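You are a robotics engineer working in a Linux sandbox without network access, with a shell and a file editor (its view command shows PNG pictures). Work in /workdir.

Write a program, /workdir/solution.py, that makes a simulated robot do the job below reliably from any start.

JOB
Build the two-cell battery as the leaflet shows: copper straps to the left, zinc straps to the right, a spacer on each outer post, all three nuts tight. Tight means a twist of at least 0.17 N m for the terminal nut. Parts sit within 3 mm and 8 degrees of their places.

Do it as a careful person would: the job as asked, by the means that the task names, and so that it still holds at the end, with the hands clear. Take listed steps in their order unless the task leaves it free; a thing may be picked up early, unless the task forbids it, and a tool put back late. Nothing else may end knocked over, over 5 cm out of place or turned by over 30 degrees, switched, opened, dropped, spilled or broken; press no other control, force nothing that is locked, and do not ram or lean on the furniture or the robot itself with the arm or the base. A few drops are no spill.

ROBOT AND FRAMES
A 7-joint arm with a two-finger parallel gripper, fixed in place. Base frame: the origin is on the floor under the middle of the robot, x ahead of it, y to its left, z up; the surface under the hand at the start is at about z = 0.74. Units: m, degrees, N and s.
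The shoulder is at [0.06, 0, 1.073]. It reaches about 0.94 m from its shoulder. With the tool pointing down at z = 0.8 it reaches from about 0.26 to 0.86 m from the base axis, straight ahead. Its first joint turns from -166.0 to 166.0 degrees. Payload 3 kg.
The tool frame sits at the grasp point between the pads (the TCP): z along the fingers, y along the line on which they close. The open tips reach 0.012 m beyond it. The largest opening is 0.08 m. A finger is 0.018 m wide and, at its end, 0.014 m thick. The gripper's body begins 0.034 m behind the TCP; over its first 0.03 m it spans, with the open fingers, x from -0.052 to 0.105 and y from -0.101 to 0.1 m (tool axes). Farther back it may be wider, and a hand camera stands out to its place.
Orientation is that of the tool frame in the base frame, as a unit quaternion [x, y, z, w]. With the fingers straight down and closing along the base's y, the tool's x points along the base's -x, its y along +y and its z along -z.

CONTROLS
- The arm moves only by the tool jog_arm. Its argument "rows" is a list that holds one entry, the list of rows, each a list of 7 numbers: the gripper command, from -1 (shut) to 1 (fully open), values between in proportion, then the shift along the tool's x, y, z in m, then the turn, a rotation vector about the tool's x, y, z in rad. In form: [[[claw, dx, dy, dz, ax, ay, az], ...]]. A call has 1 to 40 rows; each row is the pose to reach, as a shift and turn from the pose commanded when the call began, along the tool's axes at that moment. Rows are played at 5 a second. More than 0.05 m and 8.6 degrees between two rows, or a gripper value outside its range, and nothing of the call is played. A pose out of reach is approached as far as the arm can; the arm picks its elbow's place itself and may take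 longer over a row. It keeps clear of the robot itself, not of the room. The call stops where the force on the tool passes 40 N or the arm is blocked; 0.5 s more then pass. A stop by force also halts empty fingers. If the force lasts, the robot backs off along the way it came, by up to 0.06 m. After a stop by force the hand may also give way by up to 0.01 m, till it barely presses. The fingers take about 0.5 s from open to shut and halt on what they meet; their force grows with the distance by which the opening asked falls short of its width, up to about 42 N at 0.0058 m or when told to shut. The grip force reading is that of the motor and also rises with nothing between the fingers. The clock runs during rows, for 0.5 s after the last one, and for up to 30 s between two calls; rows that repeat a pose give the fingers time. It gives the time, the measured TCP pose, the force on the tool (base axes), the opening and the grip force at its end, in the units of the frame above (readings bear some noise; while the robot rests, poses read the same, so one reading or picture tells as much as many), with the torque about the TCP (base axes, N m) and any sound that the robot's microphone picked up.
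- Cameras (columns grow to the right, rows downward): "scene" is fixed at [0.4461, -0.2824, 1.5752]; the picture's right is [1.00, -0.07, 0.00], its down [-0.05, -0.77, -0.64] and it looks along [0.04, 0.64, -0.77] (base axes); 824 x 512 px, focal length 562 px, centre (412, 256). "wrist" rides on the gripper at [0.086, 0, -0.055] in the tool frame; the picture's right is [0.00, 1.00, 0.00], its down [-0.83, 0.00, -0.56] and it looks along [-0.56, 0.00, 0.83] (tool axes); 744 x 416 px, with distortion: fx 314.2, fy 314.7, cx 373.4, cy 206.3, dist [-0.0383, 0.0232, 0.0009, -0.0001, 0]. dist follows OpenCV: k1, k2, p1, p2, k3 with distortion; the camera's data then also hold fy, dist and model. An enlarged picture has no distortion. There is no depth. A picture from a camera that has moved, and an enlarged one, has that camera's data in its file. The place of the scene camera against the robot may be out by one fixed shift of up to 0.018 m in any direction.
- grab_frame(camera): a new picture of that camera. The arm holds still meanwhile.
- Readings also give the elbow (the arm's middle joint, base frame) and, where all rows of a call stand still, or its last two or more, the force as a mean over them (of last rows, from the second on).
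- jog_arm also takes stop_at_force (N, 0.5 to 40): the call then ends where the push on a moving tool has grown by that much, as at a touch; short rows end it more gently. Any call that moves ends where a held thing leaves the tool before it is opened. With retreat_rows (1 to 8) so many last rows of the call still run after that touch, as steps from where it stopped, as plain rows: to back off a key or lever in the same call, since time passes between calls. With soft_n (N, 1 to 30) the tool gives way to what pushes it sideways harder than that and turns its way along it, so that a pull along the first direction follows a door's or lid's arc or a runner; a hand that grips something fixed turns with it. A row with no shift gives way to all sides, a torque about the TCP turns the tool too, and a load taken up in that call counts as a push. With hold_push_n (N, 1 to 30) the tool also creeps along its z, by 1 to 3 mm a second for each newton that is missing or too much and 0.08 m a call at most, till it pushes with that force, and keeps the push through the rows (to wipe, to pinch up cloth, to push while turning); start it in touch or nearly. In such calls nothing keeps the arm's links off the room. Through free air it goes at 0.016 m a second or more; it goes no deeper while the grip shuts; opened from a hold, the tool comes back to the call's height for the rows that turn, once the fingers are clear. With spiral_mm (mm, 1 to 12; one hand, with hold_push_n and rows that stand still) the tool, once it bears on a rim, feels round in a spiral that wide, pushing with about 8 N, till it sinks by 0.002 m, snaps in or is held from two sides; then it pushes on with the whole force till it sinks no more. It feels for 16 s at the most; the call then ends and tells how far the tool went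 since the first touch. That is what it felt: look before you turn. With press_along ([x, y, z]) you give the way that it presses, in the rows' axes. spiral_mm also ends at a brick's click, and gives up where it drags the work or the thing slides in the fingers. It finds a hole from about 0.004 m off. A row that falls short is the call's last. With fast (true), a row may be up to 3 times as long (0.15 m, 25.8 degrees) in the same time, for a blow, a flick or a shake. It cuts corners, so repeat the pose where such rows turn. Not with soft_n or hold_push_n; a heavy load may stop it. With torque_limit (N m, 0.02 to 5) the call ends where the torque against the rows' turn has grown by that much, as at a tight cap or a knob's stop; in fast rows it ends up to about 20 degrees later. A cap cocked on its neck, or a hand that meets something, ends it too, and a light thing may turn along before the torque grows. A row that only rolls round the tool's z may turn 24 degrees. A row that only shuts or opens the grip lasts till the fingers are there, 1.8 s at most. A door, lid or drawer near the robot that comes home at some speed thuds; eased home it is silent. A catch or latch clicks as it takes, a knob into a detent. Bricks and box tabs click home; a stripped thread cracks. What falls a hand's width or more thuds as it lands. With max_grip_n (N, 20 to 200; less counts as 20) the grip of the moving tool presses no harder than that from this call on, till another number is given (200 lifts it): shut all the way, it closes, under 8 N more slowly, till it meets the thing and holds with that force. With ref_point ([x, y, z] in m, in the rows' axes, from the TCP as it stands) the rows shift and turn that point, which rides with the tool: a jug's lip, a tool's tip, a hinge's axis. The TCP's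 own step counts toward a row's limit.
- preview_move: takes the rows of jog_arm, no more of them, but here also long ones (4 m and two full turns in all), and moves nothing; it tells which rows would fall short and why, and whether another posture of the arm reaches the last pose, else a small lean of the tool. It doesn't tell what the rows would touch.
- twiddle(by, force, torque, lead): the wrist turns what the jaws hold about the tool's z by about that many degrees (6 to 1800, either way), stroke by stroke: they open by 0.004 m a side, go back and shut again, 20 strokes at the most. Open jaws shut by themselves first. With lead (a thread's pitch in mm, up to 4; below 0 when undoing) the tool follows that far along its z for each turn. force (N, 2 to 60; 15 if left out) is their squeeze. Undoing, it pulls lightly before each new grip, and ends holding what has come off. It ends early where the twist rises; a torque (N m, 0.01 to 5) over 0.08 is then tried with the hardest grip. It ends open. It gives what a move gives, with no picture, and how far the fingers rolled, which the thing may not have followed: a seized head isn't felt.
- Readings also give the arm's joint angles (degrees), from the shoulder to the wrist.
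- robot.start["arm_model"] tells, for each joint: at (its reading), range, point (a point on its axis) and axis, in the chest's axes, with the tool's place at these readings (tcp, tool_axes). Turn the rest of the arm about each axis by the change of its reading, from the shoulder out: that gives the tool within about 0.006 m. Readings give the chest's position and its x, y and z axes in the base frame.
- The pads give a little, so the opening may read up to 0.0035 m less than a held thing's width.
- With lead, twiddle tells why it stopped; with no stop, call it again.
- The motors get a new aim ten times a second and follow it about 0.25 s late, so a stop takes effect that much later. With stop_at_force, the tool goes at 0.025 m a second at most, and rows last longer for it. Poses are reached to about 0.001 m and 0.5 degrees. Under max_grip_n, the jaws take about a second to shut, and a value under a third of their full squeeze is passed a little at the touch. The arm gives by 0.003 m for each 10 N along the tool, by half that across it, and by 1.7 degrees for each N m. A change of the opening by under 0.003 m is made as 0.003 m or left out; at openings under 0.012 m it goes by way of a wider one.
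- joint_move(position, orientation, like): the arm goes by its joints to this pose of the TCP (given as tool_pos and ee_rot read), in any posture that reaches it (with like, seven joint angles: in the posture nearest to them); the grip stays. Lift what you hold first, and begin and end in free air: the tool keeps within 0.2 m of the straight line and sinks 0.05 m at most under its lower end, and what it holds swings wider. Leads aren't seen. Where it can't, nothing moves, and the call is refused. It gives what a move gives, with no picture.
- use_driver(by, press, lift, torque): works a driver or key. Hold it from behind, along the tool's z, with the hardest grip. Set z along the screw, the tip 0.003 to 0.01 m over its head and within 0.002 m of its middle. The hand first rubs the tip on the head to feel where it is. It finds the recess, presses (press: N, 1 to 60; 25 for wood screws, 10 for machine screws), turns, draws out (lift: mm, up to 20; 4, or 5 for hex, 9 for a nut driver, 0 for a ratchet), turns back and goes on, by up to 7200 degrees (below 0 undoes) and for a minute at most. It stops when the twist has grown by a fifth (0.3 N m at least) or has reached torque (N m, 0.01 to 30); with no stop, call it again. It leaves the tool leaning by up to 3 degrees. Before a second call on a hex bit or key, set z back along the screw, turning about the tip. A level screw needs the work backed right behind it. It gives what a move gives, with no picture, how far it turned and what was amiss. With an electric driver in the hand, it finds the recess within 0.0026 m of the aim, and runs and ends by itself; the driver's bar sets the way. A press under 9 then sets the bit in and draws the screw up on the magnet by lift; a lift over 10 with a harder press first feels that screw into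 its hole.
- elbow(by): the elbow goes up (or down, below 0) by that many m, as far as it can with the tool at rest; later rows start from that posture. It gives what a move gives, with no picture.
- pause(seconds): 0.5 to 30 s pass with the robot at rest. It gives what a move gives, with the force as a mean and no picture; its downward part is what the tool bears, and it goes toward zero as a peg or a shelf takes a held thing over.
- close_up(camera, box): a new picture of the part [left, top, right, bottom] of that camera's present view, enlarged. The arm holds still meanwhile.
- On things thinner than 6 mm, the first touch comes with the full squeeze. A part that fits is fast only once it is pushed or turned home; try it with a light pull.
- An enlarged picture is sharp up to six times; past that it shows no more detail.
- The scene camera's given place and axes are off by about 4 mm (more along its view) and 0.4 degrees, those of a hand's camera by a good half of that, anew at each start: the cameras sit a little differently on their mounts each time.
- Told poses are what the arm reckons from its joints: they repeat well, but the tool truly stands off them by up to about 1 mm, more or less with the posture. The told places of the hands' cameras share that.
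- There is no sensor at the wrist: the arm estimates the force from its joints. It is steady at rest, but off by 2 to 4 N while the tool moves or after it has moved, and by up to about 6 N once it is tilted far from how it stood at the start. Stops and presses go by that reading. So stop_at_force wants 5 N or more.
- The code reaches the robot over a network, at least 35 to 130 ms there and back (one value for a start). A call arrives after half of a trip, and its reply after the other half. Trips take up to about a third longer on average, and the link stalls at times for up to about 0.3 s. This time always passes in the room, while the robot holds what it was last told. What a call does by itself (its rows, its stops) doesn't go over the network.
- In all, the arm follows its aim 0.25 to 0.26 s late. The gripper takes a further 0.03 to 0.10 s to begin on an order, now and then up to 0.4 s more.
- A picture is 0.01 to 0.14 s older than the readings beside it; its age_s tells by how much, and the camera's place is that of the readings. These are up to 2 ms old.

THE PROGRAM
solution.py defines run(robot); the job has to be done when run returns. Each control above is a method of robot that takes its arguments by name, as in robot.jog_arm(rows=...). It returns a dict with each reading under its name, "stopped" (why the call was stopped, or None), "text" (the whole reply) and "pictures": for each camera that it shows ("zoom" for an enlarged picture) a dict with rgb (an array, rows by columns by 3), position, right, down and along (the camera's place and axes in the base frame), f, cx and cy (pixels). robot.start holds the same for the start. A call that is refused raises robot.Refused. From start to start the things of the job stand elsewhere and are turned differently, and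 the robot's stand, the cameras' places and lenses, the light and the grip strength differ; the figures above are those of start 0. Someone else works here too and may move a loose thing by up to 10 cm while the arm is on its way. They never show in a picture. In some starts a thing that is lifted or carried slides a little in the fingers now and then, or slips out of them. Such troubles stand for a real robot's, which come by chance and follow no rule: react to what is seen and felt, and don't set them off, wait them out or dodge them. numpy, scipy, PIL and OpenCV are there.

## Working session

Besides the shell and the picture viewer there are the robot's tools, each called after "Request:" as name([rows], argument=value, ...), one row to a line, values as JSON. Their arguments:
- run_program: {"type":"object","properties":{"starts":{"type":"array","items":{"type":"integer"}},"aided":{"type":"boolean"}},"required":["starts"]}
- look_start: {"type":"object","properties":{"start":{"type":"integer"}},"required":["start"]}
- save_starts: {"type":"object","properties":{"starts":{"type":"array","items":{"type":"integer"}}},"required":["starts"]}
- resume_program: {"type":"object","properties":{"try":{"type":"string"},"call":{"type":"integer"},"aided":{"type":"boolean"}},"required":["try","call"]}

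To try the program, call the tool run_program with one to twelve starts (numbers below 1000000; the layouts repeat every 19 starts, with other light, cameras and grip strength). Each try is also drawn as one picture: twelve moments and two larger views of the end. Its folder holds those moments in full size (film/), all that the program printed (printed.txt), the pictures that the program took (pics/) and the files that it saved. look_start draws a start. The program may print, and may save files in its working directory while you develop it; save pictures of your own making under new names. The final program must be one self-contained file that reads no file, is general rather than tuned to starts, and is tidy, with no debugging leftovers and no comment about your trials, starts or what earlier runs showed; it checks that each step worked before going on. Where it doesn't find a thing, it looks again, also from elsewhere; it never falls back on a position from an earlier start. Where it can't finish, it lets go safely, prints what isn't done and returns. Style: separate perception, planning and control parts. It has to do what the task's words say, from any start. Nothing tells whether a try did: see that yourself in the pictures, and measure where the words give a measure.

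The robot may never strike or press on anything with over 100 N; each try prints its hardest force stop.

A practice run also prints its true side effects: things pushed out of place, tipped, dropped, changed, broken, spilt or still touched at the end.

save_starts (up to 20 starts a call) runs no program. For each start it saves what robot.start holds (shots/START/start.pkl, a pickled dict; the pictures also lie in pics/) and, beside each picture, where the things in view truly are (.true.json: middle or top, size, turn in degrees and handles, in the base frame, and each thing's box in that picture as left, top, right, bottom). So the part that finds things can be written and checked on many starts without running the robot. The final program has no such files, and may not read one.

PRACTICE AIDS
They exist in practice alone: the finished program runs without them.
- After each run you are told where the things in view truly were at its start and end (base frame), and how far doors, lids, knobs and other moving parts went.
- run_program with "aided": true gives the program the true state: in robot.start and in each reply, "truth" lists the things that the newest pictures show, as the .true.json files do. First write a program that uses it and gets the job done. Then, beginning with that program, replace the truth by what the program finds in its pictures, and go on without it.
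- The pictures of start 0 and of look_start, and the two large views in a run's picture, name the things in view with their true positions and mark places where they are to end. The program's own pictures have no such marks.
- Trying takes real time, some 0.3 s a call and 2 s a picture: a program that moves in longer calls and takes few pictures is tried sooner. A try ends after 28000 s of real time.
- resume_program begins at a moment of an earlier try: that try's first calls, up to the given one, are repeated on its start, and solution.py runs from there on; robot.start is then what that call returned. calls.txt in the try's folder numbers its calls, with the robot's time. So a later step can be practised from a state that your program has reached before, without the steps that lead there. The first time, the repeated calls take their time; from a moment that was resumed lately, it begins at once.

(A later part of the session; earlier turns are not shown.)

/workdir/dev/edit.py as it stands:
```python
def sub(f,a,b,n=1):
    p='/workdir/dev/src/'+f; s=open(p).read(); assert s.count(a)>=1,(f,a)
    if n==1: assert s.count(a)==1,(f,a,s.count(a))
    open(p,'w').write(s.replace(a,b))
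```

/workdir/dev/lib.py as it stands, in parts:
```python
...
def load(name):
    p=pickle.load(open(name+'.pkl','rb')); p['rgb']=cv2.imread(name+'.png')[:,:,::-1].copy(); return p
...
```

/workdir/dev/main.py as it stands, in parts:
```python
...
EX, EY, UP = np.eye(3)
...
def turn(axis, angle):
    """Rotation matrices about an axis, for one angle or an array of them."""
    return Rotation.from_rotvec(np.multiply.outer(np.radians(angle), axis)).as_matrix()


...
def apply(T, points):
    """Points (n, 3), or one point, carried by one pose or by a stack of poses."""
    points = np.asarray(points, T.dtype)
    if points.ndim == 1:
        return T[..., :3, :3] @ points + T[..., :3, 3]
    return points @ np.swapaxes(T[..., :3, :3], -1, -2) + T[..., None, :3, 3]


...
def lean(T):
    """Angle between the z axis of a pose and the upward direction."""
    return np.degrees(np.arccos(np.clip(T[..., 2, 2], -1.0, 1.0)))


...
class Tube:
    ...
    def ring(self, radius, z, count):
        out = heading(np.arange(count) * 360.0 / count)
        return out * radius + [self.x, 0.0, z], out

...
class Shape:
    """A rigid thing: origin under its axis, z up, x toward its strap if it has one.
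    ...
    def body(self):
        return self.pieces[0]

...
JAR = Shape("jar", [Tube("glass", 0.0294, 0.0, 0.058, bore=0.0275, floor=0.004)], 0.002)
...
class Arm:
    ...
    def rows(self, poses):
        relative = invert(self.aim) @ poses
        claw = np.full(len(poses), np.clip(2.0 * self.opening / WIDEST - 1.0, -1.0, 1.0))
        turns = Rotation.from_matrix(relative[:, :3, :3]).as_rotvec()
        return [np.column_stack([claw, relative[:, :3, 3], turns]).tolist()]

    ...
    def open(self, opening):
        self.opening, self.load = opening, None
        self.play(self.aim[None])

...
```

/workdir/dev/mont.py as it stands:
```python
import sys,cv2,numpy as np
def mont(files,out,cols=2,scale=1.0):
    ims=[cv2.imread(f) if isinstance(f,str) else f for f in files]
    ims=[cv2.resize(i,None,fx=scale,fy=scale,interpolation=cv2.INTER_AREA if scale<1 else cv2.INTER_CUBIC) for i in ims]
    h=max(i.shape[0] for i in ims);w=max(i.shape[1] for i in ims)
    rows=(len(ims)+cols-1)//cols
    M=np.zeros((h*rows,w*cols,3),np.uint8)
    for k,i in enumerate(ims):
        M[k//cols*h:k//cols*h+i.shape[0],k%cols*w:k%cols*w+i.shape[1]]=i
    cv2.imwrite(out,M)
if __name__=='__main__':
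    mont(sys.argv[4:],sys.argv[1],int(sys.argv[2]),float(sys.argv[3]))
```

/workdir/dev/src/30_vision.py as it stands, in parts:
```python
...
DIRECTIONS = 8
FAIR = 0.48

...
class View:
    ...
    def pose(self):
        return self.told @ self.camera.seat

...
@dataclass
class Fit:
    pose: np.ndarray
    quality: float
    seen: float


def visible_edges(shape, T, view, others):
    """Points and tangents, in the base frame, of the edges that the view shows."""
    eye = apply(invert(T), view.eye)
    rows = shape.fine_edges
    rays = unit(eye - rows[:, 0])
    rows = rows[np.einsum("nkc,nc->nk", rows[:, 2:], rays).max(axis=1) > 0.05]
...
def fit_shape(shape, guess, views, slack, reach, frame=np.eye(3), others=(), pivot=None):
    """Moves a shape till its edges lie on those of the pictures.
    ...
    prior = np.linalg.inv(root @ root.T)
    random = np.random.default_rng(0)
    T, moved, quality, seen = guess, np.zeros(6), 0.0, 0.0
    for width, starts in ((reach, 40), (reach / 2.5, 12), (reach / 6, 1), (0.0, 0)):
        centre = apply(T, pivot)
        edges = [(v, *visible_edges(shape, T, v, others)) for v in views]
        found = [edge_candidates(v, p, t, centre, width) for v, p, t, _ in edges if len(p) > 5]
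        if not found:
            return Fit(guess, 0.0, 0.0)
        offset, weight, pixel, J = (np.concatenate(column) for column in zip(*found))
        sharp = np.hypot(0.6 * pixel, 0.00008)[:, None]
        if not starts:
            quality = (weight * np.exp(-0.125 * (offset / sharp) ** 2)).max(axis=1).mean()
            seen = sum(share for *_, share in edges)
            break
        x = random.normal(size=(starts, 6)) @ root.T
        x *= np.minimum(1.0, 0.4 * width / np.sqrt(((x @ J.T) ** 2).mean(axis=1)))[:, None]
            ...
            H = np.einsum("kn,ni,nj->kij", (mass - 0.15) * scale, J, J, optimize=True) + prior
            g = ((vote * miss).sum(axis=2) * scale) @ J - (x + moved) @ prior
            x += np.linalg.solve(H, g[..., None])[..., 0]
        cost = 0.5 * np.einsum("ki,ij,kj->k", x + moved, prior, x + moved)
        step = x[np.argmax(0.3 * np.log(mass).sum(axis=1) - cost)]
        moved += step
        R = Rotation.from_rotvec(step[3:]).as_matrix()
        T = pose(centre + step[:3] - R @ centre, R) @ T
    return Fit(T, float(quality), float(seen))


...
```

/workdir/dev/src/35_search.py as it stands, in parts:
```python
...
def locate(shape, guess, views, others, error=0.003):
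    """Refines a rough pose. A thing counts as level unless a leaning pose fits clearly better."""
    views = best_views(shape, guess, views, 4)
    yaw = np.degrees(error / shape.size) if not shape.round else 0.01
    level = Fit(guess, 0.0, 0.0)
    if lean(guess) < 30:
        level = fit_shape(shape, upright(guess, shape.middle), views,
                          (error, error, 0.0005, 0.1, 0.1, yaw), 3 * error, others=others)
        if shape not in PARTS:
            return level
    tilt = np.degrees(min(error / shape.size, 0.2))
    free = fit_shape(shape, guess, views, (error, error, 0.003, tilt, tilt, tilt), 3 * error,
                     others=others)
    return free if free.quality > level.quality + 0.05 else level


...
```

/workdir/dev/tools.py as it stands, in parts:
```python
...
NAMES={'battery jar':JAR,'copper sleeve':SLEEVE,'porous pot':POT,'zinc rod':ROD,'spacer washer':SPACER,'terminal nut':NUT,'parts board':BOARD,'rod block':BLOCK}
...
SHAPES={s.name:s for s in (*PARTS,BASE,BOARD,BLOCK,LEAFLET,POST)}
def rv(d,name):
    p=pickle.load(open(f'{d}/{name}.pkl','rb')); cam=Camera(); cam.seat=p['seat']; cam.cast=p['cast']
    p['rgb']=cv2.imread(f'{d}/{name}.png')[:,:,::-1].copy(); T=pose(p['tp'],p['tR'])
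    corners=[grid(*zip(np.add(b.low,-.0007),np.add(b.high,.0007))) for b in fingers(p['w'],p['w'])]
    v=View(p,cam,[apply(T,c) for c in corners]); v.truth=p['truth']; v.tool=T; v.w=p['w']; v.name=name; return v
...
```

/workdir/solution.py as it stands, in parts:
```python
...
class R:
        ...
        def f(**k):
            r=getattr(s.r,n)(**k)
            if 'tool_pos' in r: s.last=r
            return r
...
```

View /tmp/m.png

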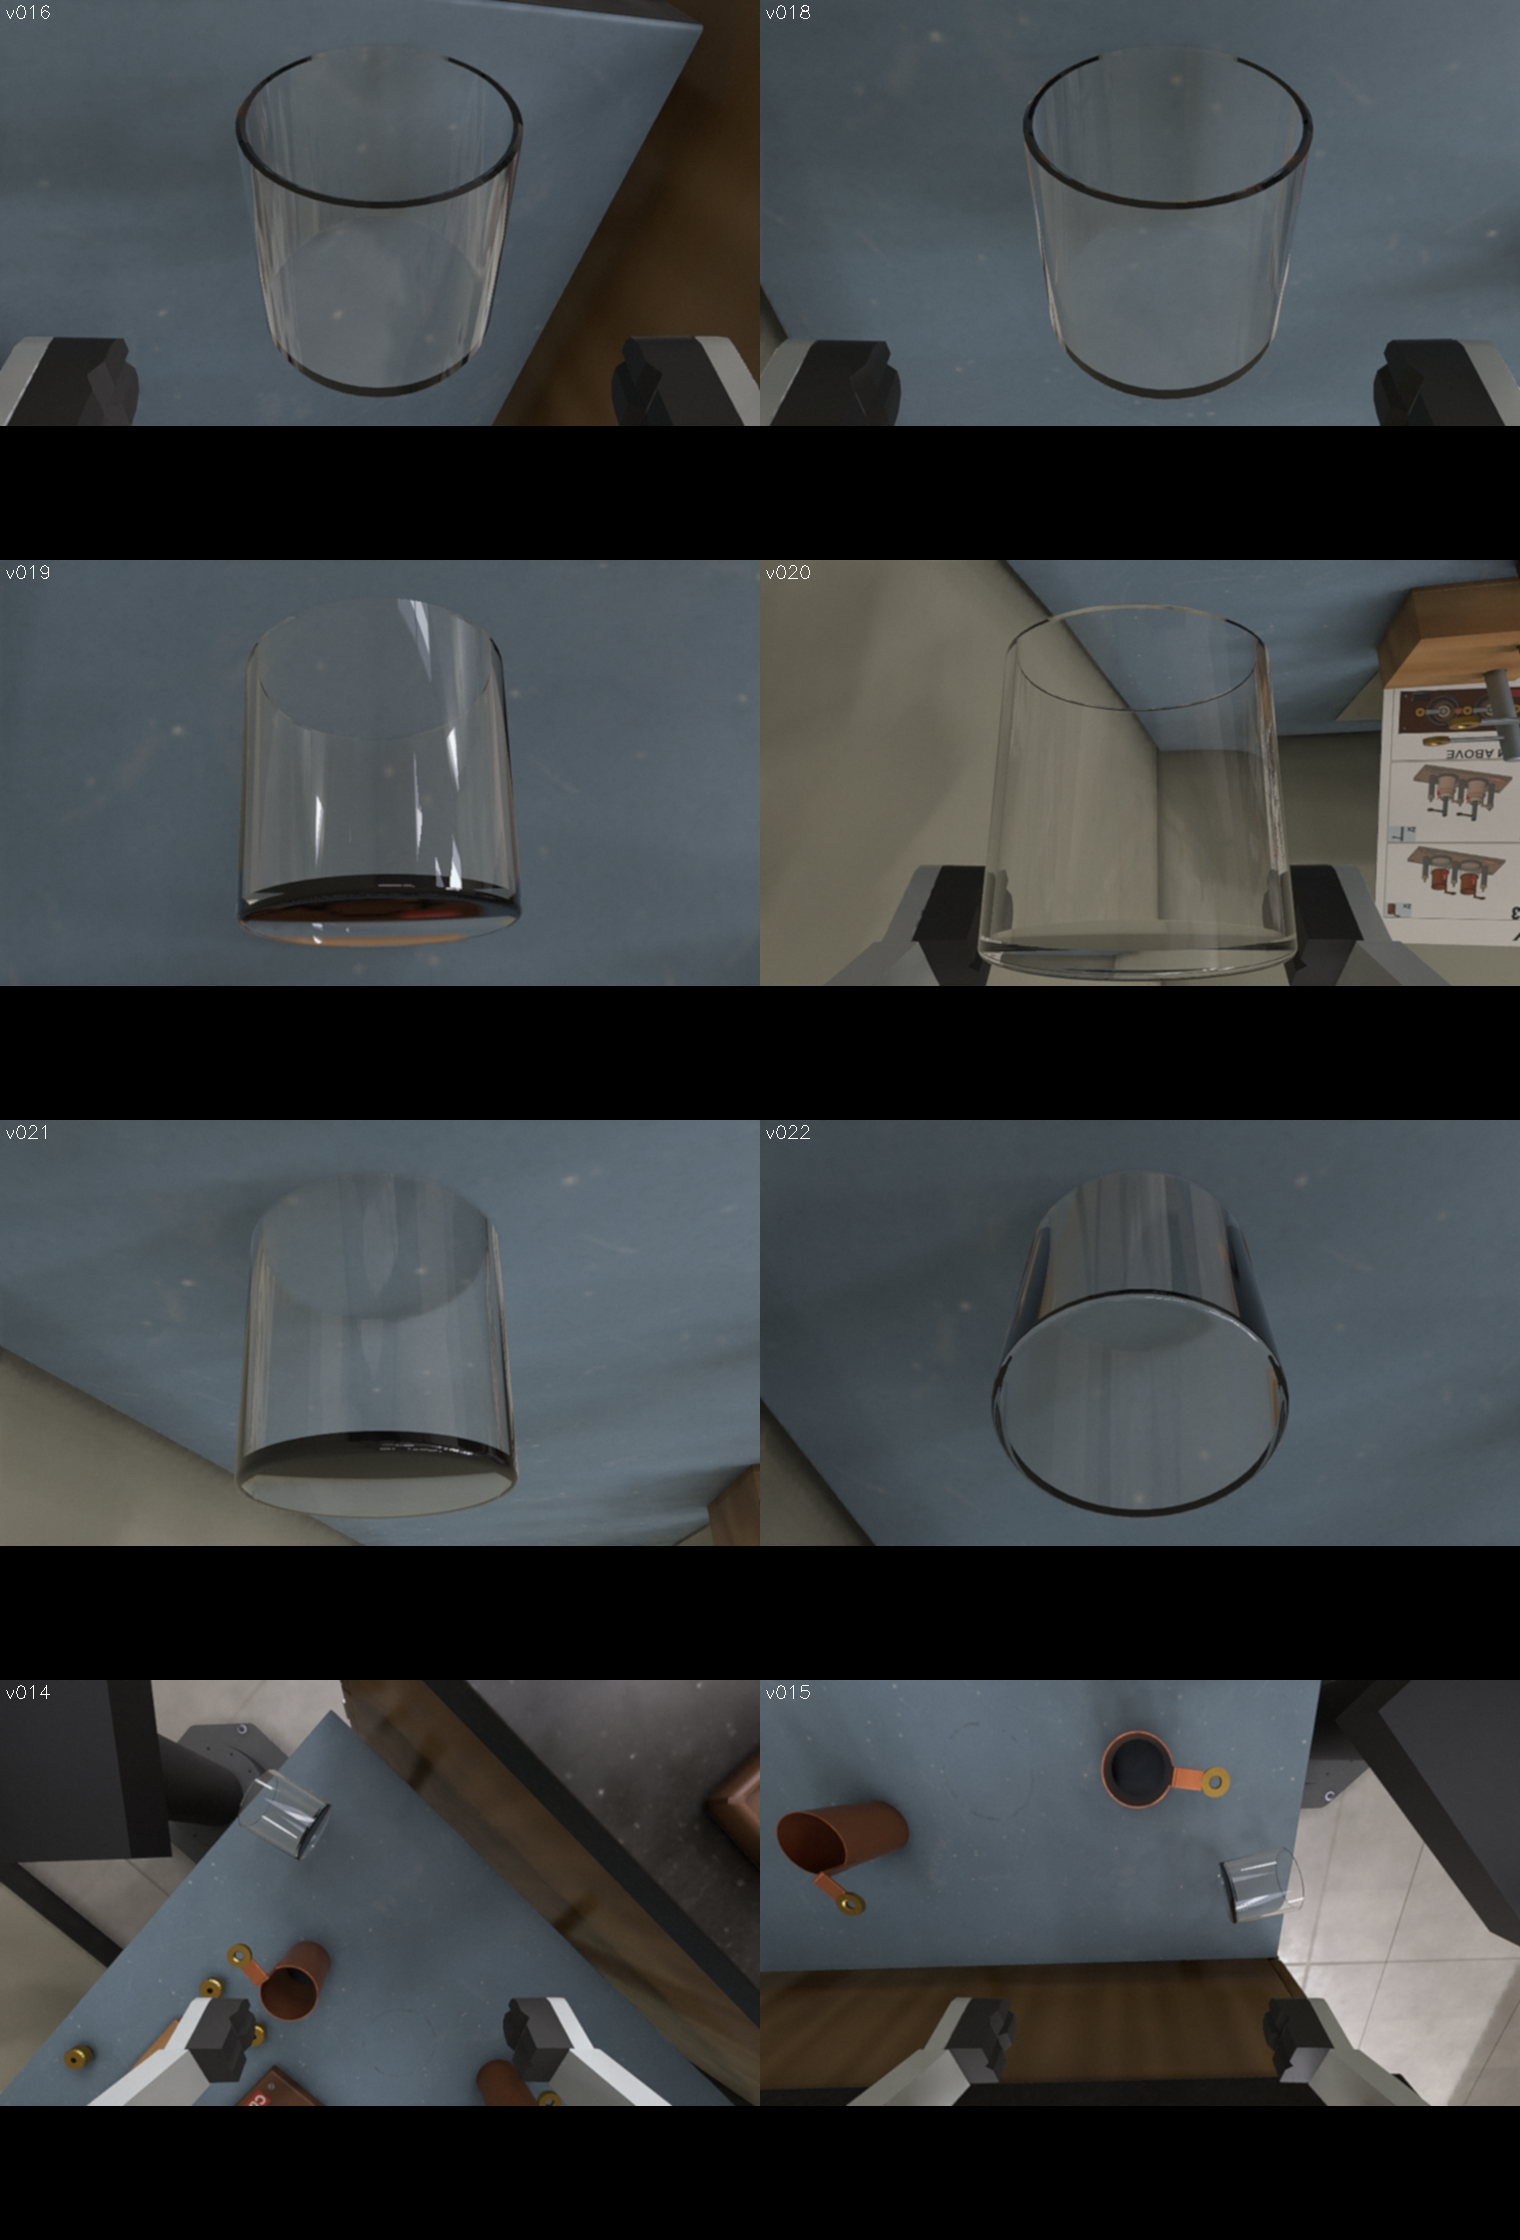

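```bash
cd /workdir; grep -h -B1 "left the tool" runs/011_start23/log.txt runs/014_start*/log.txt runs/006_start0/log.txt | sed -e 's/ j=\[[^]]*\]//' | cut -c1-150; echo; grep -A40 "INJECT at 0.15" runs/014_start6/log.txt | grep -E "look|search|==|!!" | cut -c1-260; echo; grep -A400 "INJECT at 0.134" runs/014_start4/log.txt | grep -E "search|^== right nut|!!|held nut|look" | sed -n 1,32p | cut -c1-220
```

```text
#382 jog n=32 {'stop_at_force': 8.0} t=836 p=[0.6383, 0.082, 0.7551] F=[-1.6, 1.5, -1.3] w=0.0189 STOP stopped in row 32: the force on the tool change
#383 jog n=17  t=838 p=[0.6382, 0.0824, 0.8532] F=[-0.4, 0.1, -1.3] w=0.0000 STOP stopped in row 12: the held thing left the tool; the commanded pose 
--
#151 jog n=1 {'max_grip_n': 60.0} t=396 p=[0.5295, 0.2141, 0.767] F=[-1.5, 0.6, 1.2] M=0.12 g=21 w=0.0190  
#152 jog n=23  t=398 p=[0.5283, 0.2139, 0.8509] F=[-1.9, 0.1, -1.2] M=-0.05 g=16 w=0.0000 STOP stopped in row 7: the held thing left the tool; the com
--
grip -1 233.8 0.0139 17.1 [-0.3, 2.0, -0.3] None
go t=235.2 [0.7812 0.175  0.99  ] err mm [ -0.4  -0.1 -52.5] ang 0.31 F [0.6, 1.1, -1.2] w 0.0 29.2 j [14.3, 42.8, -0.8, 74.7, 0.6, 62.5, -108.3] stop

!! right spacer: the part slipped out of the fingers
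#206 look v047 f=311
#208 look v048 f=311
  search spacer  q0.84 s2.0 [0.546 0.22  0.754] l0 TRUTH d=[0.1 -0.3 2.5] tilt 0 | q0.83 s2.0 [0.546 0.22  0.754] l0 TRUTH d=[0.1 -0.3 2.5] tilt 0 | q0.60 s2.0 [0.533 0.219 0.752] l0 TRUTH d=[-12.9 -0.5 0.4] tilt 0
!! right spacer: there is none that the hand can get at
#212 look v049 f=311
#214 look v050 f=311
!! right spacer: there is none that the hand can get at
#218 look v051 f=311
#220 look v052 f=311

!! middle nut: the part slipped out of the fingers
#500 look v081 f=311
#502 look v082 f=311
  search nut  q0.76 s1.7 [0.511 0.291 0.744] l15 TRUTH d=[-0.8 -0.3 -3.8] tilt 180 | q0.75 s1.6 [0.508 0.291 0.743] l0 TRUTH d=[-1.5 -0.2 -4.7] tilt 180 | q0.75 s1.6 [0.508 0.291 0.743] l0 TRUTH d=[-1.5 -0.1 -4.7] tilt 1
#504 look v083 f=1420
#509 look v084 f=1140
  locate_held nut q0.81 s0.62 moved [0.6 -0.0 -0.1] rot [ 0.1 -0.1 -2.3] lean 0.2 TRUTH d=[-0.5 0.1 0.3] tilt 0
#513 look v085 f=817
  locate_held nut q0.79 s0.62 moved [-0.6 0.1 -0.0] rot [-0.2 -0.2  1.5] lean 0.2 TRUTH d=[-1.3 0.0 -0.1] tilt 0
#520 look v086 f=1415
== right nut direct cost 1.5 depth 0.0091 off 0.0003 tilt 11/10 roll 102/57 r 0.53 at [0.511 0.291 0.744]  [real 2195 cpu 134 s 347 MB]
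#522 look v087 f=1449
== right nut direct cost 1.3 depth 0.0080 off 0.0030 tilt 0/0 roll -74/102 r 0.53 at [0.508 0.291 0.745]  [real 2203 cpu 135 s 347 MB]
#525 look v088 f=1429
#531 look v089 f=1159
  locate_held nut q0.45 s0.62 moved [-0.1 0.5 0.4] rot [ 0.1  0.3 -1.5] lean 0.4 TRUTH d=[-0.7 0.6 -3.8] tilt 180
!! right nut: the part is not where it was gripped
#533 look v090 f=1159
  locate_held nut q0.46 s0.62 moved [-0.5 0.5 0.3] rot [0.2 0.5 1.8] lean 0.7 TRUTH d=[-1.0 0.0 -3.9] tilt 180
#543 look v091 f=1409
== right nut direct cost 1.1 depth 0.0080 off 0.0030 tilt 0/0 roll 41/102 r 0.54 at [0.297 0.487 0.737]  [real 2285 cpu 137 s 347 MB]
#545 look v092 f=1425
#550 look v093 f=1159
  locate_held nut q0.45 s0.62 moved [0.2 -0.4 0.1] rot [-0.5  0.4  0.4] lean 0.5 TRUTH d=[-0.6 -0.1 -3.7] tilt 180
!! right nut: the part is not where it was gripped
#552 look v094 f=1159
  locate_held nut q0.46 s0.56 moved [0.7 -4.4 4.7] rot [1.  4.5 9.6] lean 4.5 TRUTH d=[-0.6 -3.9 0.7] tilt 180
#562 look v095 f=1403
== right nut direct cost 1.1 depth 0.0080 off 0.0030 tilt 0/0 roll 41/102 r 0.54 at [0.298 0.486 0.737]  [real 2355 cpu 139 s 347 MB]
#564 look v096 f=1429
#569 look v097 f=1159
  locate_held nut q0.44 s0.61 moved [-0.8 0.5 1.0] rot [-0.1  0.6  1.2] lean 0.6 TRUTH d=[-1.1 -0.3 -3.8] tilt 180
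```

```bash
cd /workdir; grep -A25 "INJECT at 0.248" runs/014_start8/log.txt | grep -E "search|look" | cut -c1-260; grep -A2000 "^== middle nut" runs/014_start8/log.txt | grep -E "INJECT|search nut|^== |!!" | sed -e 's/\[real.*//' | sed -n 1,30p | cut -c1-250
```

```text
#244 look v062 f=311
#246 look v063 f=311
  search nut  q0.48 s1.8 [0.442 0.347 0.762] l92 TRUTH d=[-0.6 -0.2 1.5] tilt 90
#248 look v064 f=1394
#253 look v065 f=1118
== middle nut direct cost 0.5 depth 0.0105 off 0.0030 tilt 0/0 roll 49/99 r 0.40 at [0.351 0.273 0.74 ]  
INJECT at 0.201
!! middle nut: the part slipped out of the fingers
  search nut  q0.71 s1.8 [0.457 0.305 0.748] l0 TRUTH d=[1.1 -0.1 -0.3] tilt 180 | q0.70 s1.8 [0.457 0.305 0.749] l0 TRUTH d=[1.3 -0.1 0.9] tilt 180 | q0.48 s1.9 [0.442 0.346 0.759] l89 TRUTH d=[-0.5 -1.3 -1.3] tilt 90 | q0.49 s1.9 [0.441 0.346 0.757
== middle nut direct cost 2.5 depth 0.0105 off 0.0060 tilt 0/0 roll 23/99 r 0.50 at [0.457 0.305 0.748]  
!! middle nut: the nut is not where it should be
  search nut  q0.70 s1.7 [0.458 0.304 0.745] l10 TRUTH d=[1.0 0.0 -3.3] tilt 180 | q0.70 s1.7 [0.459 0.304 0.745] l12 TRUTH d=[1.2 0.1 -3.2] tilt 180 | q0.69 s1.7 [0.456 0.305 0.746] l0 TRUTH d=[0.3 0.2 -1.9] tilt 180
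  search nut anyhow q0.70 s1.7 [0.459 0.304 0.745] l12 TRUTH d=[1.2 0.1 -3.2] tilt 180 | q0.64 s2.0 [0.456 0.306 0.761] l175 TRUTH d=[0.7 0.2 -0.7] tilt 180 | q0.64 s1.9 [0.456 0.306 0.761] l175 TRUTH d=[0.7 0.2 -0.9] tilt 180 | q0.63 s2.0 [0.456 0.3
  search nut  q0.64 s2.9 [0.456 0.306 0.746] l0 TRUTH d=[0.3 1.0 -2.3] tilt 180 | q0.64 s2.9 [0.456 0.306 0.745] l0 TRUTH d=[0.2 1.2 -2.7] tilt 180 | q0.50 s3.0 [0.436 0.341 0.752] l0 TRUTH d=[-0.1 -0.1 -1.4] tilt 90
  search nut anyhow q0.62 s3.2 [0.457 0.306 0.763] l175 TRUTH d=[-0.2 1.2 0.6] tilt 180 | q0.62 s3.2 [0.457 0.306 0.763] l176 TRUTH d=[-0.0 1.2 0.5] tilt 180 | q0.62 s3.3 [0.457 0.306 0.763] l173 TRUTH d=[-0.3 1.4 0.5] tilt 180 | q0.53 s3.1 [0.457 0.
  search nut  q0.67 s3.1 [0.456 0.305 0.747] l0 TRUTH d=[0.4 -0.4 -0.9] tilt 180 | q0.67 s3.1 [0.456 0.305 0.746] l0 TRUTH d=[0.2 -0.2 -1.7] tilt 180
  search nut anyhow 
  search nut  
  search nut anyhow q0.55 s3.0 [0.458 0.306 0.762] l178 TRUTH d=[1.8 0.5 0.4] tilt 180
== middle nut direct cost 2.2 depth 0.0091 off 0.0033 tilt 10/10 roll 12/99 r 0.50 at [0.458 0.306 0.745]  
!! middle nut: the nut is not where it should be
  search nut  q0.70 s1.7 [0.457 0.305 0.745] l5 TRUTH d=[0.3 0.4 -3.3] tilt 180 | q0.69 s1.7 [0.456 0.305 0.747] l0 TRUTH d=[0.2 0.2 -1.1] tilt 180 | q0.70 s1.7 [0.457 0.305 0.744] l5 TRUTH d=[0.2 0.4 -3.4] tilt 180 | q0.49 s1.8 [0.438 0.345 0.751] l
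== middle nut direct cost 2.6 depth 0.0091 off 0.0063 tilt 10/10 roll 23/114 r 0.49 at [0.456 0.305 0.747]  
!! middle nut: the nut is not where it should be
  search nut  q0.69 s1.7 [0.456 0.305 0.746] l0 TRUTH d=[0.3 0.1 -2.0] tilt 180 | q0.70 s1.6 [0.458 0.304 0.744] l11 TRUTH d=[0.7 -0.0 -3.8] tilt 180 | q0.70 s1.6 [0.458 0.304 0.744] l11 TRUTH d=[0.7 -0.1 -3.7] tilt 180
  search nut anyhow q0.70 s1.6 [0.458 0.304 0.744] l11 TRUTH d=[0.7 -0.1 -3.7] tilt 180 | q0.67 s1.8 [0.456 0.306 0.761] l175 TRUTH d=[0.8 0.6 -1.6] tilt 180 | q0.67 s1.8 [0.456 0.306 0.761] l175 TRUTH d=[0.8 0.7 -1.5] tilt 180 | q0.67 s1.8 [0.456 0.
!! middle nut: there is none that the hand can get at
  search nut  
  search nut anyhow 
  search nut  q0.50 s3.0 [0.436 0.341 0.752] l0 TRUTH d=[-0.1 -0.1 -1.2] tilt 90
== middle nut direct cost 4.2 depth 0.0076 off 0.0020 tilt 30/30 roll 11/69 r 0.51 at [0.436 0.341 0.752]  
!! middle nut: the nut is not where it should be
  search nut  q0.51 s1.8 [0.438 0.345 0.751] l22 TRUTH d=[2.2 1.0 -1.8] tilt 90
  search nut anyhow 
  search nut  q0.49 s3.5 [0.442 0.347 0.76 ] l90 TRUTH d=[-0.1 0.2 0.0] tilt 90 | q0.49 s3.0 [0.436 0.341 0.752] l0 TRUTH d=[-0.0 0.3 -1.5] tilt 90
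```

```bash
cd /workdir/dev; python - <<'E'
from edit import sub
sub('30_vision.py','''class Fit:
    pose: np.ndarray
    quality: float
    seen: float
''','''class Fit:
    """Quality is how well the edges in sight match, seen their share and count their number."""
    pose: np.ndarray
    quality: float = 0.0
    seen: float = 0.0
    count: int = 0

    @property
    def evidence(self):
        return (self.quality - CHANCE) * self.count
''')
sub('30_vision.py','FAIR = 0.48','CHANCE, FAIR = 0.3, 0.48')
sub('30_vision.py','return Fit(guess, 0.0, 0.0)','return Fit(guess)')
sub('30_vision.py','return Fit(T, float(quality), float(seen))','return Fit(T, float(quality), float(seen), len(offset))')
sub('35_search.py','level = Fit(guess, 0.0, 0.0)','level = Fit(guess)')
E
cat > /tmp/f1.py <<'E'
import sys; sys.path.insert(0,'/workdir/dev')
from tools import *
import re
TN={v:k for k,v in NAMES.items()}
def flipped(shape,T):
    return T@pose(2*shape.middle,turn(EX,180.))
want=SHAPES[sys.argv[1]]
for r in sys.argv[2:]:
    d='/workdir/runs/'+r; n=0
    for k,s,vs,g,T,q,se,o in pickle.load(open(d+'/fits.pkl','rb')):
        if k!='locate' or s!=want.name or len(vs)!=1: continue
        v=rv(d,vs[0])
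        if v.f<400 or apply(T,want.middle)[2]>.83: continue
        oth=[(SHAPES[a],P) for a,P in o]
        t=min([t for t in v.truth if t['name']==TN[want]],key=lambda t:np.linalg.norm(apply(T,want.middle)-t['centre']),default=None)
        if t is None: continue
        if t['tilt']==0:
            n+=1
            if n>3: continue
        a=locate(want,T,[v],oth); b=locate(want,flipped(want,T),[v],oth)
        low=lambda f:1000*(apply(f.pose,want.hull)[:,2].min()-.74)
        print(r,vs[0],'true tilt',t['tilt'],' as fit: l%.0f q%.2f e%.0f low %.1f | flipped l%.0f q%.2f e%.0f low %.1f'%(lean(a.pose),a.quality,a.evidence,low(a),lean(b.pose),b.quality,b.evidence,low(b)))
E
python /tmp/f1.py nut 014_start4 014_start8 014_start3 013_start47 013_start43 | cut -c1-150; python /tmp/f1.py jar 014_start2 014_start10 014_start4 013_start47 013_start43;  python /tmp/f1.py "porous pot" 014_start6 013_start47
```

```text
014_start4 v064 true tilt 0  as fit: l0 q0.78 e202 low -0.1 | flipped l180 q0.49 e93 low 3.7
014_start4 v080 true tilt 0  as fit: l0 q0.78 e206 low -0.0 | flipped l180 q0.49 e95 low 3.9
014_start4 v083 true tilt 0  as fit: l0 q0.85 e232 low 0.3 | flipped l180 q0.55 e123 low 4.3
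014_start4 v087 true tilt 180  as fit: l0 q0.63 e142 low 4.6 | flipped l180 q0.70 e201 low 8.6
014_start4 v088 true tilt 180  as fit: l0 q0.56 e110 low 4.1 | flipped l180 q0.64 e171 low 8.1
014_start4 v091 true tilt 180  as fit: l0 q0.60 e126 low -3.6 | flipped l180 q0.68 e191 low 0.2
014_start4 v092 true tilt 180  as fit: l0 q0.61 e133 low -3.7 | flipped l180 q0.69 e194 low 0.2
014_start4 v095 true tilt 180  as fit: l0 q0.60 e129 low -3.7 | flipped l180 q0.68 e190 low -0.0
014_start4 v096 true tilt 180  as fit: l0 q0.61 e131 low -4.4 | flipped l180 q0.69 e194 low -0.4
014_start4 v099 true tilt 180  as fit: l0 q0.61 e131 low -3.6 | flipped l179 q0.70 e199 low 0.1
014_start4 v100 true tilt 180  as fit: l0 q0.60 e126 low -4.0 | flipped l180 q0.69 e196 low -0.1
014_start4 v103 true tilt 180  as fit: l0 q0.60 e126 low -3.6 | flipped l180 q0.69 e192 low 0.2
014_start4 v104 true tilt 180  as fit: l0 q0.61 e131 low -4.0 | flipped l180 q0.69 e192 low -0.1
014_start4 v107 true tilt 180  as fit: l0 q0.61 e130 low -3.7 | flipped l180 q0.70 e196 low 0.1
014_start4 v108 true tilt 180  as fit: l0 q0.60 e129 low -3.7 | flipped l180 q0.69 e193 low 0.1
014_start4 v111 true tilt 180  as fit: l0 q0.60 e127 low -3.6 | flipped l180 q0.69 e193 low 0.1
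014_start4 v112 true tilt 180  as fit: l0 q0.59 e125 low -3.6 | flipped l180 q0.68 e190 low 0.2
014_start4 v115 true tilt 180  as fit: l0 q0.65 e149 low -3.4 | flipped l180 q0.68 e194 low 0.3
014_start4 v116 true tilt 180  as fit: l0 q0.60 e127 low -3.9 | flipped l180 q0.69 e193 low -0.0
014_start4 v119 true tilt 180  as fit: l0 q0.60 e126 low -3.6 | flipped l180 q0.70 e196 low 0.1
014_start4 v120 true tilt 180  as fit: l0 q0.61 e131 low -3.7 | flipped l180 q0.69 e196 low 0.1
014_start4 v123 true tilt 180  as fit: l0 q0.59 e123 low -3.4 | flipped l180 q0.69 e195 low 0.3
014_start4 v124 true tilt 180  as fit: l0 q0.60 e126 low -3.4 | flipped l180 q0.69 e195 low 0.4
014_start4 v133 true tilt 180  as fit: l0 q0.60 e127 low -3.5 | flipped l180 q0.70 e196 low 0.3
014_start8 v061 true tilt 0  as fit: l0 q0.69 e165 low 0.1 | flipped l179 q0.42 e62 low 3.8
014_start8 v064 true tilt 0  as fit: l0 q0.65 e150 low 0.2 | flipped l180 q0.41 e54 low 3.8
014_start8 v119 true tilt 0  as fit: l0 q0.70 e171 low 0.1 | flipped l180 q0.44 e69 low 3.9
014_start8 v122 true tilt 180  as fit: l0 q0.44 e60 low 4.9 | flipped l180 q0.53 e112 low 8.2
014_start8 v143 true tilt 180  as fit: l0 q0.46 e62 low 4.5 | flipped l180 q0.53 e110 low 8.2
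014_start8 v146 true tilt 180  as fit: l0 q0.47 e64 low 4.6 | flipped l180 q0.54 e116 low 8.3
014_start8 v157 true tilt 90  as fit: l56 q0.27 e-12 low 8.1 | flipped l145 q0.23 e-36 low 10.1
014_start3 v061 true tilt 0  as fit: l0 q0.83 e224 low 0.1 | flipped l180 q0.54 e120 low 3.9
014_start3 v085 true tilt 0  as fit: l0 q0.84 e230 low 0.0 | flipped l180 q0.54 e120 low 3.8
014_start3 v089 true tilt 0  as fit: l0 q0.80 e212 low 0.1 | flipped l180 q0.49 e91 low 3.8
013_start47 v072 true tilt 0  as fit: l0 q0.80 e213 low 8.1 | flipped l180 q0.51 e103 low 12.0
013_start47 v078 true tilt 0  as fit: l0 q0.81 e217 low 0.1 | flipped l180 q0.52 e109 low 3.9
013_start47 v084 true tilt 90  as fit: l9 q0.46 e66 low 0.7 | flipped l171 q0.33 e16 low 3.7
013_start47 v087 true tilt 90  as fit: l90 q0.77 e221 low 0.1 | flipped l91 q0.62 e138 low 0.1
013_start47 v089 true tilt 90  as fit: l90 q0.77 e223 low 0.1 | flipped l90 q0.59 e128 low 0.3
013_start47 v090 true tilt 90  as fit: l90 q0.89 e212 low 1.0 | flipped l90 q0.71 e142 low 1.2
013_start43 v051 true tilt 28  as fit: l28 q0.81 e215 low 0.5 | flipped l152 q0.50 e97 low 2.3
013_start43 v059 true tilt 0  as fit: l0 q0.76 e195 low 0.3 | flipped l180 q0.47 e84 low 4.2
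013_start43 v068 true tilt 0  as fit: l0 q0.79 e207 low 0.4 | flipped l180 q0.50 e101 low 4.3
014_start2 v010 true tilt 0  as fit: l0 q0.76 e143 low 0.8 | flipped l180 q0.53 e62 low -2.3
014_start2 v012 true tilt 0  as fit: l0 q0.81 e145 low 12.6 | flipped l179 q0.72 e90 low 11.0
014_start2 v013 true tilt 0  as fit: l0 q0.78 e150 low 0.4 | flipped l179 q0.57 e73 low -0.2
014_start2 v016 true tilt 90  as fit: l91 q0.59 e77 low -3.8 | flipped l89 q0.76 e145 low -0.3
014_start2 v018 true tilt 90  as fit: l90 q0.63 e89 low -1.5 | flipped l89 q0.76 e146 low -1.3
014_start2 v019 true tilt 90  as fit: l90 q0.67 e117 low -0.7 | flipped l90 q0.59 e80 low -0.7
014_start2 v021 true tilt 180  as fit: l0 q0.62 e102 low -0.6 | flipped l177 q0.60 e81 low -3.4
014_start2 v022 true tilt 180  as fit: l1 q0.72 e130 low -1.9 | flipped l179 q0.64 e93 low -1.5
014_start2 v024 true tilt 180  as fit: l0 q0.73 e94 low 11.2 | flipped l179 q0.84 e68 low 8.3
014_start10 v010 true tilt 0  as fit: l0 q0.67 e116 low 0.0 | flipped l180 q0.49 e51 low -0.5
014_start10 v012 true tilt 0  as fit: l0 q0.75 e118 low 12.5 | flipped l180 q0.62 e73 low 12.1
014_start10 v013 true tilt 0  as fit: l0 q0.73 e135 low 0.1 | flipped l180 q0.56 e70 low -0.6
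014_start4 v010 true tilt 0  as fit: l0 q0.75 e141 low 0.2 | flipped l177 q0.53 e61 low -4.6
014_start4 v013 true tilt 0  as fit: l0 q0.74 e138 low 0.1 | flipped l179 q0.51 e57 low -3.5
014_start4 v015 true tilt 0  as fit: l0 q0.84 e134 low 12.3 | flipped l179 q0.67 e77 low 11.6
013_start47 v010 true tilt 0  as fit: l0 q0.82 e164 low 0.1 | flipped l178 q0.63 e87 low -4.4
013_start47 v012 true tilt 0  as fit: l0 q0.90 e171 low 12.1 | flipped l178 q0.73 e77 low 10.0
013_start47 v013 true tilt 0  as fit: l0 q0.85 e172 low -0.1 | flipped l180 q0.66 e96 low -0.3
013_start43 v010 true tilt 0  as fit: l0 q0.77 e146 low 0.7 | flipped l179 q0.60 e81 low 0.1
013_start43 v012 true tilt 0  as fit: l0 q0.84 e140 low 12.7 | flipped l179 q0.69 e91 low 12.1
013_start43 v013 true tilt 0  as fit: l0 q0.79 e153 low 0.6 | flipped l180 q0.63 e87 low 0.2
014_start6 v024 true tilt 0  as fit: l0 q0.95 e211 low 0.1 | flipped l180 q0.94 e155 low 0.2
014_start6 v027 true tilt 0  as fit: l0 q0.95 e212 low -0.3 | flipped l180 q0.94 e155 low -0.2
014_start6 v029 true tilt 0  as fit: l0 q0.96 e154 low 16.3 | flipped l180 q0.94 e97 low 16.3
014_start6 v030 true tilt 90  as fit: l91 q0.93 e154 low -0.1 | flipped l89 q0.74 e144 low -0.1
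014_start6 v033 true tilt 90  as fit: l90 q0.94 e158 low -0.1 | flipped l89 q0.74 e146 low -0.1
014_start6 v035 true tilt 90  as fit: l89 q0.85 e134 low -0.8 | flipped l89 q0.66 e119 low -0.2
014_start6 v036 true tilt 90  as fit: l89 q0.96 e127 low -1.3 | flipped l91 q0.96 e127 low -1.3
013_start47 v036 true tilt 0  as fit: l0 q0.95 e210 low 0.1 | flipped l180 q0.94 e154 low 0.2
013_start47 v038 true tilt 0  as fit: l0 q0.95 e152 low 16.1 | flipped l180 q0.93 e94 low 16.1
013_start47 v039 true tilt 0  as fit: l0 q0.96 e213 low 0.1 | flipped l180 q0.95 e157 low 0.1
```

```bash
cd /workdir/dev; python - <<'E'
from edit import sub
sub('30_vision.py','CHANCE, FAIR = 0.3, 0.48','FAIR = 0.48')
sub('30_vision.py','(self.quality - CHANCE)','(self.quality - FAIR)')
E
cat > /tmp/f2.py <<'E'
import sys; sys.path.insert(0,'/workdir/dev')
from tools import *
def flipped(shape,T): return T@pose(2*shape.middle,turn(EX,180.))
def variant(extra):
    S=Shape('jar',[JAR.body],.002); rows=[JAR.fine_edges]
    for r,z,kind in extra:
        p,out=JAR.body.ring(r,z,int(6.3*(r+.006)/.002))
        n=(out,out) if kind=='o' else (np.tile(UP,(len(p),1)),-np.tile(UP,(len(p),1))) if kind=='a' else (-np.tile(UP,(len(p),1)),)*2
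        rows.append(np.stack([p,np.cross(UP,out),*n],axis=1))
    S.__dict__['fine_edges']=np.concatenate(rows); return S
V=[variant(e) for e in ([],[(.0275,.004,'a')],[(.0294,.004,'o')],[(.0275,.004,'o')],[(.0275,0,'d')],[(.0294,.004,'o'),(.0275,0,'d')])]
for r,names in (('014_start2','v010 v012 v013 v016 v018 v019 v021 v022 v024'),('014_start10','v010 v012 v013'),('013_start43','v010 v012')):
    d='/workdir/runs/'+r
    for k,s,vs,g,T,q,se,o in pickle.load(open(d+'/fits.pkl','rb')):
        if k!='locate' or s!='jar' or len(vs)!=1 or vs[0] not in names: continue
        v=rv(d,vs[0]); oth=[(SHAPES[a],P) for a,P in o]
        if r=='014_start2' and vs[0]>='v016': T=flipped(JAR,T)
        out=[]
        for S in V:
            a=locate(S,T,[v],oth) ; b=locate(S,flipped(S,T),[v],oth)
            a=max([a,fit_shape(S,T,[v],(.003,.003,.003,4,4,4),.009,others=oth)],key=lambda f:f.quality); b=max([b,fit_shape(S,flipped(S,T),[v],(.003,.003,.003,4,4,4),.009,others=oth)],key=lambda f:f.quality)
            out.append('%.2f %3.0f/%3.0f'%(a.quality,a.evidence,b.evidence))
        print(r[-3:],vs[0],' | '.join(out))
E
python /tmp/f2.py
```

```text
rt2 v010 0.76  87/ 14 | 0.62  59/ 12 | 0.70  75/  8 | 0.69  74/ 36 | 0.76  87/ 63 | 0.70  75/ 48
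rt2 v012 0.82  95/ 51 | 0.68  79/ 22 | 0.80  97/ 36 | 0.74  82/ 52 | 0.82  95/ 61 | 0.80  97/ 45
rt2 v013 0.78  93/ 25 | 0.62  58/  7 | 0.78 106/ 27 | 0.70  78/ 28 | 0.78  93/ 75 | 0.78 106/ 59
rt2 v016 0.76  88/ 29 | 0.60  52/  5 | 0.77 104/ 16 | 0.69  75/ 33 | 0.76  88/ 70 | 0.77 104/ 55
rt2 v018 0.76  89/ 41 | 0.59  47/  8 | 0.77 106/ 25 | 0.68  70/ 29 | 0.76  89/ 64 | 0.77 106/ 48
rt2 v019 0.59  31/ 59 | 0.54  23/ 19 | 0.60  39/ 42 | 0.61  41/ 42 | 0.59  43/ 59 | 0.56  33/ 42
rt2 v021 0.60  32/ 46 | 0.50   6/  6 | 0.58  33/ 30 | 0.58  31/ 28 | 0.57  34/ 46 | 0.56  34/ 30
rt2 v022 0.64  44/ 74 | 0.54  23/ 40 | 0.60  36/ 61 | 0.63  47/ 60 | 0.63  56/ 74 | 0.58  42/ 61
rt2 v024 0.84  45/ 55 | 0.63  33/ 32 | 0.79  49/ 56 | 0.83  54/ 54 | 0.72  53/ 55 | 0.64  41/ 56
t10 v010 0.67  60/  3 | 0.52  16/-18 | 0.61  45/-15 | 0.61  44/  5 | 0.67  60/ 34 | 0.61  45/ 17
t10 v012 0.76  76/ 31 | 0.62  52/  9 | 0.76  87/ 17 | 0.67  60/ 32 | 0.76  76/ 51 | 0.76  87/ 36
t10 v013 0.73  80/ 22 | 0.59  47/ -1 | 0.71  80/  2 | 0.68  70/ 24 | 0.73  80/ 55 | 0.71  80/ 40
t43 v010 0.78  93/ 33 | 0.63  61/  4 | 0.71  79/ 24 | 0.70  78/ 37 | 0.78  93/ 66 | 0.71  79/ 51
t43 v012 0.84  93/ 49 | 0.70  80/ 27 | 0.83 111/ 36 | 0.75  86/ 51 | 0.84  93/ 76 | 0.83 111/ 64
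```

```bash
cd /workdir; ls; ls dev dev/src; wc -l dev/src/*.py; cat solution.py | head -50
```

```text
dev
pics
runs
shots
solution.py
start0
dev:
__pycache__
bias.py
bias2.py
build.py
dims.py
edit.py
geo.py
harness.py
lg.sh
lib.py
main.py
mont.py
nuts.py
refit.py
show.py
solution_dev.py
src
sum.sh
tools.py

dev/src:
10_geometry.py
20_shapes.py
25_scene.py
30_vision.py
35_search.py
40_planning.py
45_grasps.py
50_arm.py
60_lookout.py
70_job.py
  102 dev/src/10_geometry.py
  267 dev/src/20_shapes.py
   69 dev/src/25_scene.py
  250 dev/src/30_vision.py
  253 dev/src/35_search.py
  134 dev/src/40_planning.py
  226 dev/src/45_grasps.py
  167 dev/src/50_arm.py
  166 dev/src/60_lookout.py
  217 dev/src/70_job.py
 1851 total
import sys; sys.path.insert(0,'/workdir/dev')
import numpy as np, main as M
from main import pose,turn,UP,EX,EY
class R:
    def __init__(s,r): s.r=r; s.start=dict(r.start); s.start['pictures']={'wrist':dict(f=314.,cx=373.,cy=206.,rgb=np.zeros((416,744,3)))}
    def __getattr__(s,n):
        def f(**k):
            r=getattr(s.r,n)(**k)
            if 'tool_pos' in r: s.last=r
            return r
        return f
def run(robot):
    sys.stdout=open('log.txt','w',buffering=1)
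    r=R(robot); a=M.Arm(r); a.opening=.034
    def yaw():
        t=[t for t in robot.close_up(camera='wrist',box=[330,300,420,416])['truth'] if t['name']=='terminal nut' and t['centre'][2]>.8]
        return t and t[0]['yaw']
    a.wind_to(-180); N=a.aim.copy(); N[:3,:3]=M.hand_rotation(M.bearing(-N[:3,0])); y0=yaw(); print('yaw',y0,N[:3,3])
    at=lambda th,off=pose(): N@pose(rotation=turn(UP,th))@off
    def stroke(rate,off=pose(),total=270.):
        a.play(at(np.zeros(3),off)); a.shut(200.)
        s=a.play(at(np.arange(rate,total+.1,rate),off)); m1=a.twist; F=r.last['wrist_force']; w=a.width
        a.open(.036); m2=a.twist
        a.play(at(np.linspace(total,0,13)[1:],off))
        return '%s(%.2f w%.1f%s)'%(yaw(),m1-m2,w*1000,' '+s[:40] if s else '')
    def loosen():
        for k in range(4):
            y=yaw(); d=M.wrap(y0+8-y)
            if d<4: break
            a.play(at(np.linspace(0,40,4))); a.shut(200.); a.play(at(np.linspace(40,40-d-6*k,8))); a.open(.036); a.play(at(np.linspace(40-d-6*k,0,4)))
        return y
    for name,rate,off,n in (('medium',7.,pose(),4),('fast',22.5,pose(),4),('slow',1.5,pose(),2),
            ('shallow',7.,pose((0,0,-.005)),3),('deep',7.,pose((0,0,.003)),3),('edge+',7.,pose((.0075,0,0)),3),('edge-',7.,pose((-.0075,0,0)),3),
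            ('tiltx',7.,pose(rotation=turn(EX,5.)),3),('tilty',7.,pose(rotation=turn(EY,12.)),3)):
        print(name,'from',loosen(),*[stroke(rate,off) for _ in range(n)],'t',r.last['t'])
```

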